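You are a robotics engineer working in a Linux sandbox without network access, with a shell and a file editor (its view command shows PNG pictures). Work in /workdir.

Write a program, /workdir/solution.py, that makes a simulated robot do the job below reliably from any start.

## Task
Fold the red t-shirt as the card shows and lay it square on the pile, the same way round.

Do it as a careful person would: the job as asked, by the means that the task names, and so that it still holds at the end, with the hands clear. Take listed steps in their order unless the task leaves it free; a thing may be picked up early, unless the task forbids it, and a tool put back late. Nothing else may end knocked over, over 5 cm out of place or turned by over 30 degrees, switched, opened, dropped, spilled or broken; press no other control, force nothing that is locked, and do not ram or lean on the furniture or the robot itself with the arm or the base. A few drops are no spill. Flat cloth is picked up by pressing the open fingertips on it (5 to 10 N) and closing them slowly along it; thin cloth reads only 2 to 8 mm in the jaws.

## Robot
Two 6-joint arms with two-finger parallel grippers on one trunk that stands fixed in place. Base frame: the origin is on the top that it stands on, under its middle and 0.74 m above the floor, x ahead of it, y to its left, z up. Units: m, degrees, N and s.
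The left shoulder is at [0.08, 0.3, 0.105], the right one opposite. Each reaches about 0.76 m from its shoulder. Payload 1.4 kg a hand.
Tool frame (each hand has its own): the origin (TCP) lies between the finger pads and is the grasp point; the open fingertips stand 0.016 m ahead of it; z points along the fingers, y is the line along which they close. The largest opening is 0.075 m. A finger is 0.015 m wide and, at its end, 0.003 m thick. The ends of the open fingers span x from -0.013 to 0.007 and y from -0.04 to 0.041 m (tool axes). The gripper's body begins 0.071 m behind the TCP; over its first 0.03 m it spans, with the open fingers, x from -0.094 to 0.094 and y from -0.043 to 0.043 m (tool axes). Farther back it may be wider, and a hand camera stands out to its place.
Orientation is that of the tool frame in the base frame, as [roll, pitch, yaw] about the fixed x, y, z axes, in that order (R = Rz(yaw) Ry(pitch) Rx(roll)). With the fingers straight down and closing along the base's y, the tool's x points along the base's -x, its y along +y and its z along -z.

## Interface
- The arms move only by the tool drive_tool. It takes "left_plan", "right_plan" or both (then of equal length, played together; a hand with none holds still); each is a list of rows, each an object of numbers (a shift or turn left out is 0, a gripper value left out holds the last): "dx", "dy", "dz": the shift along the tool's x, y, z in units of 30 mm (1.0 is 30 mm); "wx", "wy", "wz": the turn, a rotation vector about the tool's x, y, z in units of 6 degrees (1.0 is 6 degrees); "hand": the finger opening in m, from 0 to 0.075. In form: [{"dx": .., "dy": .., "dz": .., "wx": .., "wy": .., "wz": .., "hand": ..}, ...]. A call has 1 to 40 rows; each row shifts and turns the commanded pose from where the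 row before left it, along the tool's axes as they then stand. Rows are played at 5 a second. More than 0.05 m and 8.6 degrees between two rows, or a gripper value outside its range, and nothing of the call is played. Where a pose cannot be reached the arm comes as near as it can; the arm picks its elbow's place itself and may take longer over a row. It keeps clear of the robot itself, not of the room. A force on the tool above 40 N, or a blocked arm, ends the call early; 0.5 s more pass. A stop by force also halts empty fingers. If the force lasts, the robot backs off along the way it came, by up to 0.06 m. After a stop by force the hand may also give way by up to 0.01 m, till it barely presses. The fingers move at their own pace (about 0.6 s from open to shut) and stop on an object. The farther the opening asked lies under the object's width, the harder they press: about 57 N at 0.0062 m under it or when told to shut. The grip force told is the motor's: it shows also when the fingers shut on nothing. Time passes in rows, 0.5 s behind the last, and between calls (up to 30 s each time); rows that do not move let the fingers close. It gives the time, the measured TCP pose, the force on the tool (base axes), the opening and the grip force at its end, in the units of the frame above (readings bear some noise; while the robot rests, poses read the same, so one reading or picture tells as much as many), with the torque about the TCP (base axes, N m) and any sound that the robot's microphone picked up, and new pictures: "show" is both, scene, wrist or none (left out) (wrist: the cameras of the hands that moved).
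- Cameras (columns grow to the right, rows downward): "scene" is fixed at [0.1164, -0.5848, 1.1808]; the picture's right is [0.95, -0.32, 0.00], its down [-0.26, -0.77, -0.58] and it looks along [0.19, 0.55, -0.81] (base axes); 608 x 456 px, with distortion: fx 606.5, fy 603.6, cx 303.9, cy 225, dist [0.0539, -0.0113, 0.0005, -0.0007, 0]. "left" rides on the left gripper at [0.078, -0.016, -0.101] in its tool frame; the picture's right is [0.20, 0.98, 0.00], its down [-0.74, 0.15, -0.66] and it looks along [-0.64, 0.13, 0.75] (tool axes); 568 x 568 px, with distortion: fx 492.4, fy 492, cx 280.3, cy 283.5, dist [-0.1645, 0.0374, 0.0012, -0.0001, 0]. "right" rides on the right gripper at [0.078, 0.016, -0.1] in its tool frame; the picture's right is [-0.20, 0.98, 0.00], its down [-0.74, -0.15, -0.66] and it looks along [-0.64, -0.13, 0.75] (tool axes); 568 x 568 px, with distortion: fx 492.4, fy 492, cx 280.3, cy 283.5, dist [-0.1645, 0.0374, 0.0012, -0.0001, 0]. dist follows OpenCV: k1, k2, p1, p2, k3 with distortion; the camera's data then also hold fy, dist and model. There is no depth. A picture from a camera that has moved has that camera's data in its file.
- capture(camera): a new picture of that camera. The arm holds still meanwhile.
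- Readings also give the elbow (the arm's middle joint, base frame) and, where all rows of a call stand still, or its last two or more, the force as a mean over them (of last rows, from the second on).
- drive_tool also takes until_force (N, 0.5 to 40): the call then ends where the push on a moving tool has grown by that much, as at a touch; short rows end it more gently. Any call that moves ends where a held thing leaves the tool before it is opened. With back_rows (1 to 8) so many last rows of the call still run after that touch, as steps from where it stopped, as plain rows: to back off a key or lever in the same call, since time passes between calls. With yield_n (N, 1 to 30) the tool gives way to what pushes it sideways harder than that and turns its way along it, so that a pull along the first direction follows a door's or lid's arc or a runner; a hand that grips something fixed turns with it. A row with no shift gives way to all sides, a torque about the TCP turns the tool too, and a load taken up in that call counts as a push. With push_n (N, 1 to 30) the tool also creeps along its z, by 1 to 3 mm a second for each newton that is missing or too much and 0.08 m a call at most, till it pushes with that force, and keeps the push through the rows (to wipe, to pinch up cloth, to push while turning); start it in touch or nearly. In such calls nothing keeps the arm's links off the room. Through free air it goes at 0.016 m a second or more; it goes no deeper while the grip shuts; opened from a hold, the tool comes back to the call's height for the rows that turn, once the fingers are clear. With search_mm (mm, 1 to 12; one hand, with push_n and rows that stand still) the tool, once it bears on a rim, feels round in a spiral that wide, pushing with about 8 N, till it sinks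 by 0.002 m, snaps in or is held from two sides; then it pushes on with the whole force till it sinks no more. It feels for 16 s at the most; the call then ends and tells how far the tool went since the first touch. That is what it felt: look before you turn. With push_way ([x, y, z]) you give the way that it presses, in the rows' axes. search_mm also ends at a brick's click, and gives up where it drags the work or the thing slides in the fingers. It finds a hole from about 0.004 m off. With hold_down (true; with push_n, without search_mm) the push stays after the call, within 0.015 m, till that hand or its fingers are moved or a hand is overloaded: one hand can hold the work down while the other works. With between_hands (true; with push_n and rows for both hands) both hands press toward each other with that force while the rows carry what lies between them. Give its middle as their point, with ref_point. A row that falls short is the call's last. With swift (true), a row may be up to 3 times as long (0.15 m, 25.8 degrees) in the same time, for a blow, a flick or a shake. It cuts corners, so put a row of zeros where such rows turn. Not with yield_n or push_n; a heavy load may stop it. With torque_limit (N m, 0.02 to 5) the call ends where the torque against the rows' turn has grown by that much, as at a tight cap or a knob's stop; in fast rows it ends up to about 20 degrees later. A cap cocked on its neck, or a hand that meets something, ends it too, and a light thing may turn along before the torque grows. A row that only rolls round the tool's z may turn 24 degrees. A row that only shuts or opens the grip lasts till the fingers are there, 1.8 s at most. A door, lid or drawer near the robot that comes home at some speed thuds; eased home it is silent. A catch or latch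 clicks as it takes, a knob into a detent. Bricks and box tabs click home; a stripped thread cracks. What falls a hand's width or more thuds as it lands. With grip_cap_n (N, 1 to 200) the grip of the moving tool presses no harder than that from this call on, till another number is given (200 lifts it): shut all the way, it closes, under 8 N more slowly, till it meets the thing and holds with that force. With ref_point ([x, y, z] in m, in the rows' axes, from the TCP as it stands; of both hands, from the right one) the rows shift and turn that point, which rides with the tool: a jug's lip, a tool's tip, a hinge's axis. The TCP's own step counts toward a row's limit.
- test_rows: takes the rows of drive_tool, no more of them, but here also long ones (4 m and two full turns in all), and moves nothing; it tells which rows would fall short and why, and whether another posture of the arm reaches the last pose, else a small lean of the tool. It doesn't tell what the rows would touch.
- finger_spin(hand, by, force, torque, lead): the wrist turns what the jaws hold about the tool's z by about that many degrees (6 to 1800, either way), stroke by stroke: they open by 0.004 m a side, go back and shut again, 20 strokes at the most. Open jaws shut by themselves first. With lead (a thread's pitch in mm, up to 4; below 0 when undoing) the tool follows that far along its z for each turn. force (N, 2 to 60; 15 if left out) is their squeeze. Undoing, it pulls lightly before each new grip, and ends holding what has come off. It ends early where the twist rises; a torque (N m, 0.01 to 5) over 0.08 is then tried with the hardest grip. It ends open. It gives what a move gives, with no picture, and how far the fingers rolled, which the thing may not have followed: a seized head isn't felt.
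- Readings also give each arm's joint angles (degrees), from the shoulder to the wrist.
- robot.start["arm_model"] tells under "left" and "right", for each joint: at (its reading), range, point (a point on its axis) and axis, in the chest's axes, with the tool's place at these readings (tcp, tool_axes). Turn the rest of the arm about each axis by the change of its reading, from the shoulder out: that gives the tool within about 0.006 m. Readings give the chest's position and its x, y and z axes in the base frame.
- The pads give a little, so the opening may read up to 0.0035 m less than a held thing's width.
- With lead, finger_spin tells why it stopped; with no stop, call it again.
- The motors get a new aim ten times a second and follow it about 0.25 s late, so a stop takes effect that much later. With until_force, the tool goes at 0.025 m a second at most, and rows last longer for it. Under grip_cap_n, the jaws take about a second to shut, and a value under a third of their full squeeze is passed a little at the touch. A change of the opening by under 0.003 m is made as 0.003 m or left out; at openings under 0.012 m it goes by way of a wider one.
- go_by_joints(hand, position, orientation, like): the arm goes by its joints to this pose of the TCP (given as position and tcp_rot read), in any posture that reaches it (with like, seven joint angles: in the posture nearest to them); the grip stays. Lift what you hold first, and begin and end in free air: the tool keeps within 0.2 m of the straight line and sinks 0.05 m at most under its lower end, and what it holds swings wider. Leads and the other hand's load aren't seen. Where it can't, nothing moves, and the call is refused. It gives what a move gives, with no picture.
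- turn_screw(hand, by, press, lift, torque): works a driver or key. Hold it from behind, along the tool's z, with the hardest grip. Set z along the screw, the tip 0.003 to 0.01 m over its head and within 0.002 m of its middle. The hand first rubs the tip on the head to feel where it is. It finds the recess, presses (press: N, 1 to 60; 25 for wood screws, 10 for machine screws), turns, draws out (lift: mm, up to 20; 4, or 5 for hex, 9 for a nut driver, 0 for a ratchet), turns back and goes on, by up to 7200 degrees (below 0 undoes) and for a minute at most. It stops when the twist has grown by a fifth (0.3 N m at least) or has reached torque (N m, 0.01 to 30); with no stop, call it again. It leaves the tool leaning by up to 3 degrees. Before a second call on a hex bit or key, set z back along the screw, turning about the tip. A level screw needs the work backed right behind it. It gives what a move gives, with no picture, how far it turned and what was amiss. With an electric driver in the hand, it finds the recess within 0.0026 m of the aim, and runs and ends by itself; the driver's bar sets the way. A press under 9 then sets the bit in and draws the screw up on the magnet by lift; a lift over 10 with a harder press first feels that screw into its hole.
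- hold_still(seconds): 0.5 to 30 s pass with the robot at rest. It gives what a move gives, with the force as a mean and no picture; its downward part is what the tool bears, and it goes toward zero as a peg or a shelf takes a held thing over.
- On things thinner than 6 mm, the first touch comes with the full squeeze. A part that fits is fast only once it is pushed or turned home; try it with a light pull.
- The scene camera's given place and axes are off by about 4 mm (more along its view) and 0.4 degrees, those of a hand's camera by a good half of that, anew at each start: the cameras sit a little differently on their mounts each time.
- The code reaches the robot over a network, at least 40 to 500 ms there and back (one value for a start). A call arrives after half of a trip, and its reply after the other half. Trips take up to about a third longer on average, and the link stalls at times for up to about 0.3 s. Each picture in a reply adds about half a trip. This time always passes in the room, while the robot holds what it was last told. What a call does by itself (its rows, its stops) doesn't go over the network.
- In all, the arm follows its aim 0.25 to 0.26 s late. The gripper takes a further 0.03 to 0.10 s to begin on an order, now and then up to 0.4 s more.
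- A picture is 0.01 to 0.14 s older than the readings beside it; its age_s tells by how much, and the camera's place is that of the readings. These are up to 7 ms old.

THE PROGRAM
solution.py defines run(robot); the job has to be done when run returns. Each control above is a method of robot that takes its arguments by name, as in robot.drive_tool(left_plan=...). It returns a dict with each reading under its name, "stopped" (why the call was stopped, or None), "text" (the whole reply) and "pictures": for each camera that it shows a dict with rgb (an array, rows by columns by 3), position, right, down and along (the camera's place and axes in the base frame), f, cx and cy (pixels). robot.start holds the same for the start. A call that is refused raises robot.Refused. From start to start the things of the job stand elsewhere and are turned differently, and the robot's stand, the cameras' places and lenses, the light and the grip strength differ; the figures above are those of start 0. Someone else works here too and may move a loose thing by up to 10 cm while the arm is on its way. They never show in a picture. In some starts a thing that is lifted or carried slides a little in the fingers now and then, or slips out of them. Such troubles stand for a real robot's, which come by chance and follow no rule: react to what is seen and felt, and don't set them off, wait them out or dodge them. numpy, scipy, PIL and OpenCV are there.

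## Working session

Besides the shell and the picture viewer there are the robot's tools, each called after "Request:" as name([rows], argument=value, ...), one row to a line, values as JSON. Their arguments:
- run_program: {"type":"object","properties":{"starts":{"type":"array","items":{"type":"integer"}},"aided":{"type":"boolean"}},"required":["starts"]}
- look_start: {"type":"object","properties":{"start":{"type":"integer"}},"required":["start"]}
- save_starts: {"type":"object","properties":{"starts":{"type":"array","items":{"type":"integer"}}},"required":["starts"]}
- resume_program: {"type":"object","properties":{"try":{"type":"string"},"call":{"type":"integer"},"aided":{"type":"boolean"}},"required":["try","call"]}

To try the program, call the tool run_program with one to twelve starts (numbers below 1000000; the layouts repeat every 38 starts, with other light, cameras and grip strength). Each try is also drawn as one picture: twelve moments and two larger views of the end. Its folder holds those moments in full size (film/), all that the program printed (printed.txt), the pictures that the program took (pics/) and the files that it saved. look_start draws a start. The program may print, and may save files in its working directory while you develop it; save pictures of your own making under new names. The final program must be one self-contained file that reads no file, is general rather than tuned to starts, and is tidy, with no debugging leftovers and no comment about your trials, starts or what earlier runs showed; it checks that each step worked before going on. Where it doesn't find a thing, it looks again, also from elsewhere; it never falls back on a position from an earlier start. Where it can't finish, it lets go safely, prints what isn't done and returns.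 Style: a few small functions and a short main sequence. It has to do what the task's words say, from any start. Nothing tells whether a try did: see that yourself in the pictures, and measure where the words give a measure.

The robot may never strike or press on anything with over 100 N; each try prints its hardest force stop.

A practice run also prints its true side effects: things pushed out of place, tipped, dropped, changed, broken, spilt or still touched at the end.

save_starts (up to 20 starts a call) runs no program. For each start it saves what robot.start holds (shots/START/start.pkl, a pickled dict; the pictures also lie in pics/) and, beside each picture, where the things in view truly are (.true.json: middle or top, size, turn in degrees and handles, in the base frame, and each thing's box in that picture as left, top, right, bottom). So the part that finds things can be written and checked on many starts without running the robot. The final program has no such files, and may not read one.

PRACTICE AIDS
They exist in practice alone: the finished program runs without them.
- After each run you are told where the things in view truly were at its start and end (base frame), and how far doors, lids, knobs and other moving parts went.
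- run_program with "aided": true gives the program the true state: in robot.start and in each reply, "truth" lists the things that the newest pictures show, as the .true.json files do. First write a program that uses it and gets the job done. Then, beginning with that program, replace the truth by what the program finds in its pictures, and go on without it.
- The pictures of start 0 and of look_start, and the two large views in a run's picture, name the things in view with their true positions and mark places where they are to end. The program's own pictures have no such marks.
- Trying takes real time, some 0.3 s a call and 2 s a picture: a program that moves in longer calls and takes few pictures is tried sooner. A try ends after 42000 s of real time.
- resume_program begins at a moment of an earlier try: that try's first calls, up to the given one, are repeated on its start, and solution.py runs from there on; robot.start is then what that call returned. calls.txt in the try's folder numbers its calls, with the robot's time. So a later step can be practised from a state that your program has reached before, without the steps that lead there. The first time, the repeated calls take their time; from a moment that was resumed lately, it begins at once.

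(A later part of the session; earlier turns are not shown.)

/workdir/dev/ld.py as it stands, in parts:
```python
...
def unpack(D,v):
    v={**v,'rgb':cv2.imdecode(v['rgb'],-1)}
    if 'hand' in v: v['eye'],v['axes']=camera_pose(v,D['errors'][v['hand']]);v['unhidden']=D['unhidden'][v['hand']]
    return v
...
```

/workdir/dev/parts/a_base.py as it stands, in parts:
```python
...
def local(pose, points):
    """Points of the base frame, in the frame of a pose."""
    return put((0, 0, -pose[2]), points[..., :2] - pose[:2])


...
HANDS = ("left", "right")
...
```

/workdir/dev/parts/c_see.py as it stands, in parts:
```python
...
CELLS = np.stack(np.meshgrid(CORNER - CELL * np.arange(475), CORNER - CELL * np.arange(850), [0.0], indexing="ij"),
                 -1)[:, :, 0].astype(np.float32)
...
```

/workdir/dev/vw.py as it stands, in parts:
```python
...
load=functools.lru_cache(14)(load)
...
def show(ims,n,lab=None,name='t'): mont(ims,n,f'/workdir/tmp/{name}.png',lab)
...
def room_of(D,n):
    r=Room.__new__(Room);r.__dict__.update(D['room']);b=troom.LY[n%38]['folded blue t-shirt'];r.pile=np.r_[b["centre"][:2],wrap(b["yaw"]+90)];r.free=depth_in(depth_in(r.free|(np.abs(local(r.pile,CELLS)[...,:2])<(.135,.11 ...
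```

View /workdir/tmp/t.png

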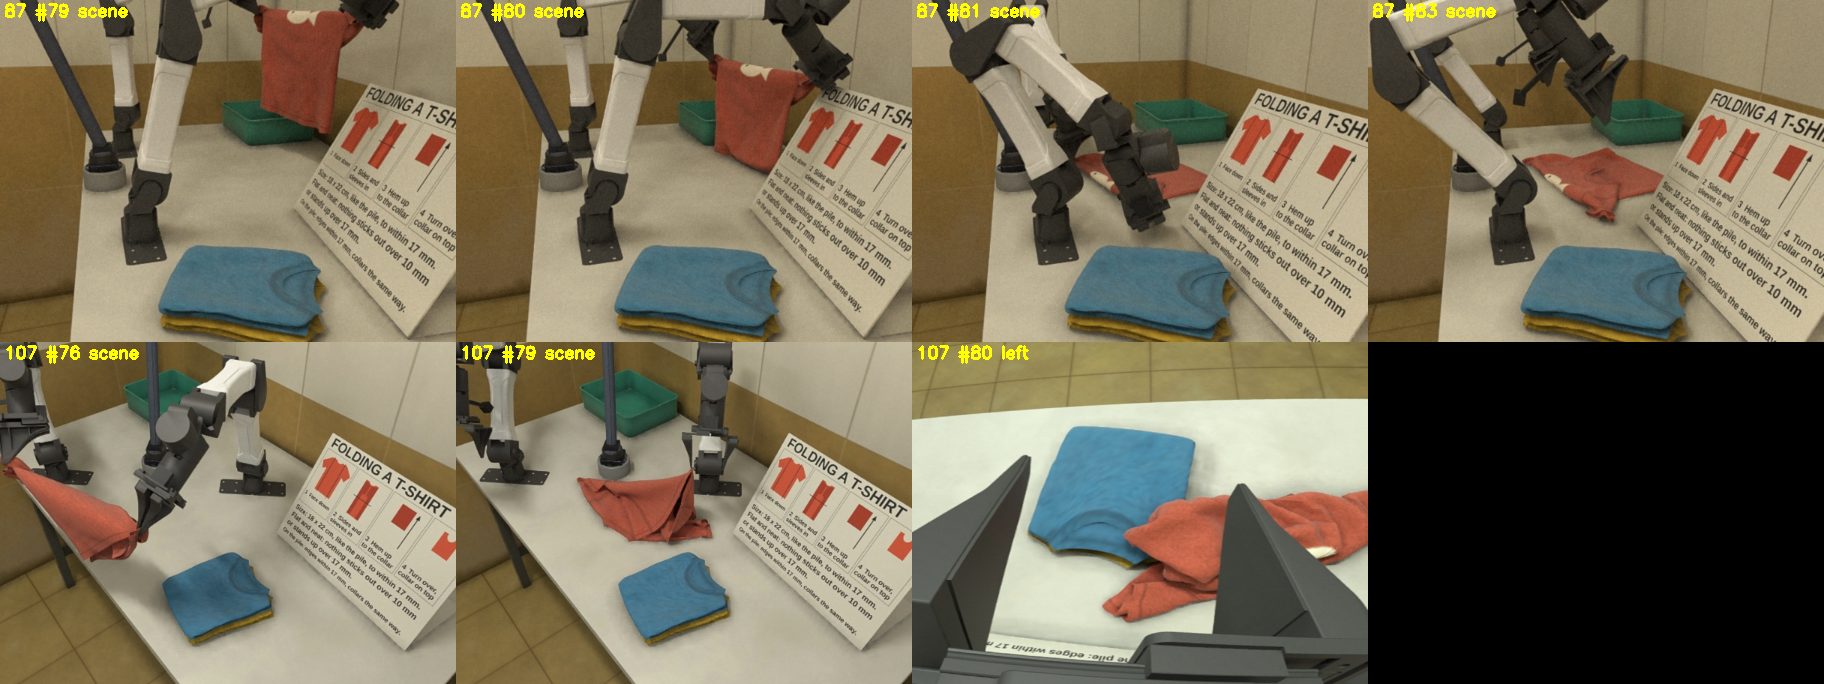

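```bash
cd /workdir/dev; cat troom.py | head -40; cat > t27.py <<'E'
from vw import *
import pickle
for r,n in (('023_start87',81),('023_start86',79)):
    D=load(r);s=int(r[9:]);room=room_of(D,s);card=[t for l in D['log'] if l['n']<n for t in l['truth'] or [] if t['name']=='folding card'][-1];print({k:card[k] for k in card if k in('centre','size','yaw','top_z')})
    a,b=[pickle.loads(l['state'])['q'] for l in D['log'] if l['n'] in (n-1,n)];p=[p for p in D['paths'] if p['n']<n][-1];print(np.round(p['tips'][5:-2],3).tolist());print({h:(a[h].round(),b[h].round()) for h in a})
    g=np.r_[card['centre'][:2],card['yaw']];P=local(g,CELLS[room.fixed>.095]);Z=room.fixed[room.fixed>.095];print('my card at z>.095',P.min(0).round(3),P.max(0).round(3),'ridge',P[Z>.26].mean(0).round(3))
E
python t27.py; grep " path " ../runs/023_start87/notes.txt | sed -n 2p;  grep " path " ../runs/023_start86/notes.txt | sed -n 2p
```

```text
from plan import *
LY=pickle.load(open('/workdir/tmp/layouts.pkl','rb'));ED=pickle.load(open('/workdir/tmp/edges.pkl','rb'))
def px(p): return np.stack([(Y0-p[...,1])/RES,(X0-p[...,0])/RES],-1)
def true_room(n):
    n%=38;t=LY[n];M=np.zeros(SHAPE,np.uint8);X,Y=np.meshgrid(X0-RES*np.arange(SHAPE[0]),Y0-RES*np.arange(SHAPE[1]),indexing='ij');H=np.zeros(SHAPE,np.float32)
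    M[((X-Y)/2**.5>ED[n][1]) if n in ED else (X<-0.05)|(X>0.66)]=1
    def f(pose,a,b,v,z):
        r=[px(put(pose,[(s*a/2,u*b/2) for s,u in((1,1),(1,-1),(-1,-1),(-1,1))])).round().astype(np.int32)];cv2.fillPoly(M,r,v);cv2.fillPoly(H,r,z)
    for k,v,z in(('folded blue t-shirt',2,.045),('folded yellow t-shirt',2,.045),('folding card',3,.1),('wash basket',3,.09)):
        if k in t: o=t[k];f(o['centre'][:2]+[o['yaw']],*o['size'][:2],v,z)
    M[np.hypot(X,Y)<0.05]=3
    for s in(1,-1): f((.06,.3*s,0),.07,.2,4,.01);M[np.hypot(X-.06,Y-.3*s)<0.05]=3
    d=lambda m:cv2.distanceTransform(m.astype(np.uint8),cv2.DIST_L2,5)*RES
    return dict(clear=d(M==0)-d(M>0),height=H,cls=M)
def draw(room,polys,scale=1.45):
    im=np.array([[220,220,220],[120,90,40],[60,120,220],[30,30,30],[110,110,110]],np.uint8)[room['cls']]
    for P,col in polys: cv2.polylines(im,[px(P).round().astype(np.int32)],True,col)
    return cv2.resize(im[20:200,50:260],None,fx=scale,fy=scale)
if __name__=='__main__':
    from util import mont
    ims=[];lab=[]
    for n in [28,6,31,10,25,0,5,16,29,4,33,9,12,18,11]:
        room=true_room(n);polys=[];t=time.time();print(n,end=' ');room['strips']=strip_places(room)
        print(*['%d:%.0f'%(g[2],c) for c,g in room['strips'].values()],end=' ')
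        (s,o),(c,g)=min(room['strips'].items(),key=lambda x:x[1][0]);polys.append((put(g,half_outline(s)),(255,0,0)))
        for order,col in((1,(0,160,0)),(-1,(200,0,200))):
            c,g,pl,path=flat_place(room,order);T=TEE.copy();T[T[:,0]<-.4,0]+=pl;polys.append((put(g,T),col));print('| flat %.0f %d %.2f'%(c,g[2],pl),end=' ')
        c,g,path=open_place(room,.44,.28);polys.append((put(g,[(0,.16),(0,-.16),(-.28,-.22),(-.28,.22)]),(0,0,255)));print('| open %.0f %d'%(c,g[2]))
        ims.append(draw(room,polys));lab.append(n)
    print(time.time()-t);mont(ims,5,'/workdir/tmp/t.png',lab)
{'centre': [0.471, -0.475, 0.133], 'size': [0.42, 0.193, 0.265], 'yaw': -93.0}
[[[0.464, 0.218, 0.265], [0.582, -0.222, 0.265]], [[0.39, 0.198, 0.198], [0.508, -0.242, 0.198]], [[0.316, 0.178, 0.126], [0.433, -0.262, 0.126]], [[0.184, 0.143, 0.03], [0.302, -0.297, 0.03]], [[0.146, 0.132, 0.007], [0.263, -0.307, 0.007]]]
{'left': (array([-20.,  -5.,  86.,  47.,  17.,   1.]), array([-80.,  -6., 135.,  54.,  23., -68.])), 'right': (array([ -3.,  22.,  65.,  52.,  20., 105.]), array([-30., -21., 154.,  38.,  23.,  74.]))}
my card at z>.095 [-0.236 -0.047  0.   ] [0.206 0.181 0.   ] ridge [-0.015  0.067  0.   ]
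{'centre': [0.348, 0.63, 0.133], 'size': [0.42, 0.193, 0.265], 'yaw': 39.0}
[[[0.39, 0.502, 0.265], [0.449, 0.051, 0.265]], [[0.314, 0.492, 0.198], [0.373, 0.041, 0.198]], [[0.237, 0.482, 0.126], [0.297, 0.031, 0.126]], [[0.102, 0.464, 0.03], [0.162, 0.013, 0.03]], [[0.063, 0.459, 0.007], [0.122, 0.008, 0.007]]]
{'left': (array([ 39.,  -7.,  88.,  49., -17.,  -4.]), array([104.,  24., 117.,  79., -23.,  78.])), 'right': (array([ 43.,  15.,  71.,  44.,  11., -97.]), array([ 78.,  16., 108.,  55.,  13., -77.]))}
my card at z>.095 [-0.239 -0.053  0.   ] [0.192 0.173 0.   ] ridge [-0.024  0.06   0.   ]
    path pinch [0, 2, 0, 1, 1, 1, 0, 0, 0, 0, 1, 2, 0] spins [0, 195] cpu 41 rss 317
```

```bash
cd /workdir/dev; cat ../runs/023_start82/printed.txt | head -8; cat > t28.py <<'E'
from vw import *
ims=[];lab=[]
for r in ('023_start82','023_start92','023_start87'):
    D=load(r)
    for h in HANDS:
        V=[unpack(D,l['pics'][h]) for l in D['log'] if h in l['pics'] and 'calibrate' in l['names']]
        b=np.percentile([cv2.blur(v["rgb"], (5, 5)).max(2) for v in V], 85, axis=0).astype(np.uint8);im=np.dstack([b]*3);u=D['unhidden'][h]
        im[cv2.morphologyEx(u.astype(np.uint8),cv2.MORPH_GRADIENT,np.ones((3,3)))>0]=(255,0,0);ims.append(cv2.resize(im,(300,300)));lab.append('%s %s %d'%(r[9:],h,len(V)))
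show(ims,6,lab)
E
python t28.py; cat fk4.py; cat all4.sh
```

```text
#144 ['let_go', 'hang_and_lay'] left hand out of reach, approached as far as the arm can: row 1 (row 1: the arm can't take that pose from this posture; short by 0.0 m and 3.0 degrees
Putting the shirt down: a pose was out of reach
Not done: the shirt is not folded and on the pile
# dry run of the parts with ideal silhouettes: python3 fk4.py layouts...
exec(open("/workdir/dev/ld.py").read())
import fake as F0,os
from t1 import cardpts
S={};G=globals()
def poly_mask(P):
    m=np.zeros(CELLS.shape[:2],np.uint8);cv2.fillPoly(m,[((CORNER-np.asarray(P)[:,1::-1])/CELL).round().astype(np.int32)],1);return m>0
def votes(views,test,z):
    m=poly_mask(S['poly'] if test is is_red else put(S['pile'],PILE_OUTLINE))
    if test is is_red and S.get('up'): c=np.mean(S['poly'],0);m&=norm(level(CELLS-c))>.025
    return 3.*m,3.*~m
def collar_marks(pile,pose): return -abs(wrap(pose[2]-S['pile'][2]))
def calibrate(arms): return [],[]
def true_init(s,views,pairs):
    n=S['n'];t=troom.LY[n];X,Y=CELLS[...,0],CELLS[...,1];off=((X-Y)/2**.5>troom.ED[n][1]) if n in troom.ED else (X<-.05)|(X>.66)
    o=t['wash basket'] if 'wash basket' in t else None;basket=poly_mask(put(o['centre'][:2]+[o['yaw']],box(*o['size'][:2]))) if o else off&False
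    card=card_heights(cardpts(n));robot=(np.hypot(X,Y)<.05)|((X<.1)&(np.abs(np.abs(Y)-.3)<.1))
    s.free=~off&~basket&(card==0)&~robot;s.fixed=np.maximum(card,LOW_THING*basket);s.set_pile(S['pile']);s.middle=level(np.array(t['red t-shirt']['centre']));S['room']=s
Room.__init__=true_init
HALF=np.array(NECK[3:]+[(-.11,.24),(-.192,.195),(-.185,BODY),(-.42,BODY)]);TEE=np.r_[HALF,HALF[:0:-1]*[1,-1]]
def hook(name,f):
    g=G[name]
    def w(*a,**k): r=g(*a,**k);f(r,a);S['polys'].append(S['poly']);return r
    G[name]=w
def frame_of(r): return np.r_[r.mean(0)[:2],bearing(r[0]-r[1])-90]
def s1(r,a): S['poly']=put(frame_of(r),[(.28,.155),(.1,.155),(0,.22),(0,-.22),(.1,-.155),(.28,-.155)])
def s2(r,a): T=TEE.copy();T[T[:,0]<-.4,0]=-S['L'];S['poly']=put(shifted(frame_of(r),S['L']-BITE),T);S['up']=S['flip'];S['txt']+=' L%.2f'%S['L']
_fl=flat_lay
def flat_lay(*a): l=_fl(*a);S['L']=norm(level(l[0]-l[-1]))[0]+BITE;return l
def s3(r,a): S['poly']=put(a[1].strips[a[-1]][1],sided(HALF_FOLDED,a[-1]));S['up']=not S['up']
def s4(r,a): S['poly']=put(shifted(r,-.22),box(.44,.18))
def s5(r,a): S['poly']=put(r,box(.22,.18))
def s6(r,a): S['poly']=put(a[-1],box(.22,.18))
def s7(r,a): S['poly']=put(a[-1],box(.22,.18));S['up']=True
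def s8(r,a): S['poly']=put(S['pile'],box(.22,.18));S['txt']+=' dir %d aside %.2f'%(a[-1],local(shifted(S['pile'],0,0,a[-1]),a[3])[1])
for k,f in zip('lay_by_corners lay_by_hem lay_over fold_second_side fold_hem slide turn_packet_over draw_onto_pile'.split(),(s1,s2,s3,s4,s5,s6,s7,s8)): hook(k,f)
def tighten(arms,path,k,lag): w=norm(path.tips[4,0]-path.tips[4,1])+.016;arms.go(path.step(k,width=w));return w
_press=press_on
def press_on(arms,shirt,path,*a): S['txt']+=' %d'%path.cost.sum();_press(arms,shirt,path,*a)
Arms.holds=lambda s,h:s.reply[h+'_opening']<.001
class Fake(F0.Fake):
    def drive_tool(s,left_plan=None,right_plan=None,swift=False,show='none'):
        P={h+'_plan':p for h,p in zip(HANDS,(left_plan,right_plan)) if p};f=sys._getframe(2);f=f.f_back if f.f_code.co_name=='travel' else f;tag=f.f_code.co_name+'<'+f.f_back.f_code.co_name
        for i in range(len(list(P.values())[0])):
            r=F0.Fake.drive_tool(s,**{k:p[i:i+1] for k,p in P.items()},swift=swift,show=show);s.t-=.7
            if 'room' in S:
                B={h:balls(h,s_q(s,h)) for h in HANDS};worse=lambda k,d:d<-.004 and S['bad'].__setitem__(k,min(d,S['bad'].get(k,0)))
                w='%d:%s%s'%(len(S['polys']),f.f_code.co_name[:5],'H'*(show=='wrist' and f.f_code.co_name=='press_on') or (f.f_locals.get('first','')))
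                worse('ARMS'+w,gap(*B.values()));worse('LIM'+w,-.01*('LIMIT' in r['text']))
                for h in HANDS:
                    worse('ROOM'+h[0]+w,S['room'].clearance(B[h]));worse('SELF'+h[0]+w,own_gap(B[h]))
                    if f.f_code.co_name in('park','tour') or w[-1]=='H': worse('LOW'+h[0]+w,(s.p[h][0]+s.p[h][1]@TIP)[2]-.08)
        s.t+=.7;s.calls=getattr(s,'calls',0)+1;return {**r,'text':''}
def s_q(s,h): p,R=s.p[h];return joints_for(h,p+R@TIP,R)[0]
ims=[];lab=[]
for a in sys.argv[1:]:
    n=int(a.rstrip('f'));t=troom.LY[n];b=t['folded blue t-shirt'];r=t['red t-shirt'];S.clear();g=np.r_[r['centre'][:2],bearing(np.array(r['neck'])-r['centre'])]
    S.update(n=n,flip=a[-1]=='f',pile=np.r_[b['centre'][:2],b['yaw']+90],txt='',bad={},polys=[],poly=put(g,[(.12,.01),(.11,.03),(.06,.05),(0,.09),(-.06,.08),(-.11,.045),(-.085,.02),(-.085,-.04),(-.03,-.085),(0,-.08),(.02,-.11),(.05,-.08),(.06,-.03),(.12,-.02)]))
    R=Fake(n);c=time.process_time();print('==',a,end=' ');run(R);print('   t %.0f calls %d cpu %.0f'%(R.t,R.calls,time.process_time()-c),S['txt'],*['%s %d'%(k,v*1e3) for k,v in S['bad'].items()],sep=' | ')
    room=S['room'];im=np.dstack([90*room.free+40]*3).astype(np.uint8);im[...,2]=np.clip(im[...,2]+room.fixed*600,0,255)
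    ims.append(paint(im,[np.r_[p,p[:1]] for p in S['polys']],crop=(.75,-.02,.7,-.3) if S['pile'][1]>0 else (.75,-.02,.3,-.7),scale=.7));lab.append(a)
mont(ims,5,'/workdir/tmp/t%s.png'%os.environ.get('K',''),lab)
export OMP_NUM_THREADS=1 OPENBLAS_NUM_THREADS=1
(K=2 python3 fk4.py ${1:-0 1 2 3 5 7 8 13 14 15 16 17 18 22 23 24 27 29 30 32 36 37} > /tmp/a.txt 2>&1 &  python3 fk4.py ${2:-4 9 20 33 28 6 31 10 25 12 19 21 11f 26f 34f} > /tmp/b.txt 2>&1; wait); cat /tmp/a.txt /tmp/b.txt | sed 's/The shirt is on the pile.//; s/t [0-9]* calls [0-9]* cpu [0-9]* |//; s/aside //' | paste - - | tr -s ' \t' ' ' | cut -c1-220
```

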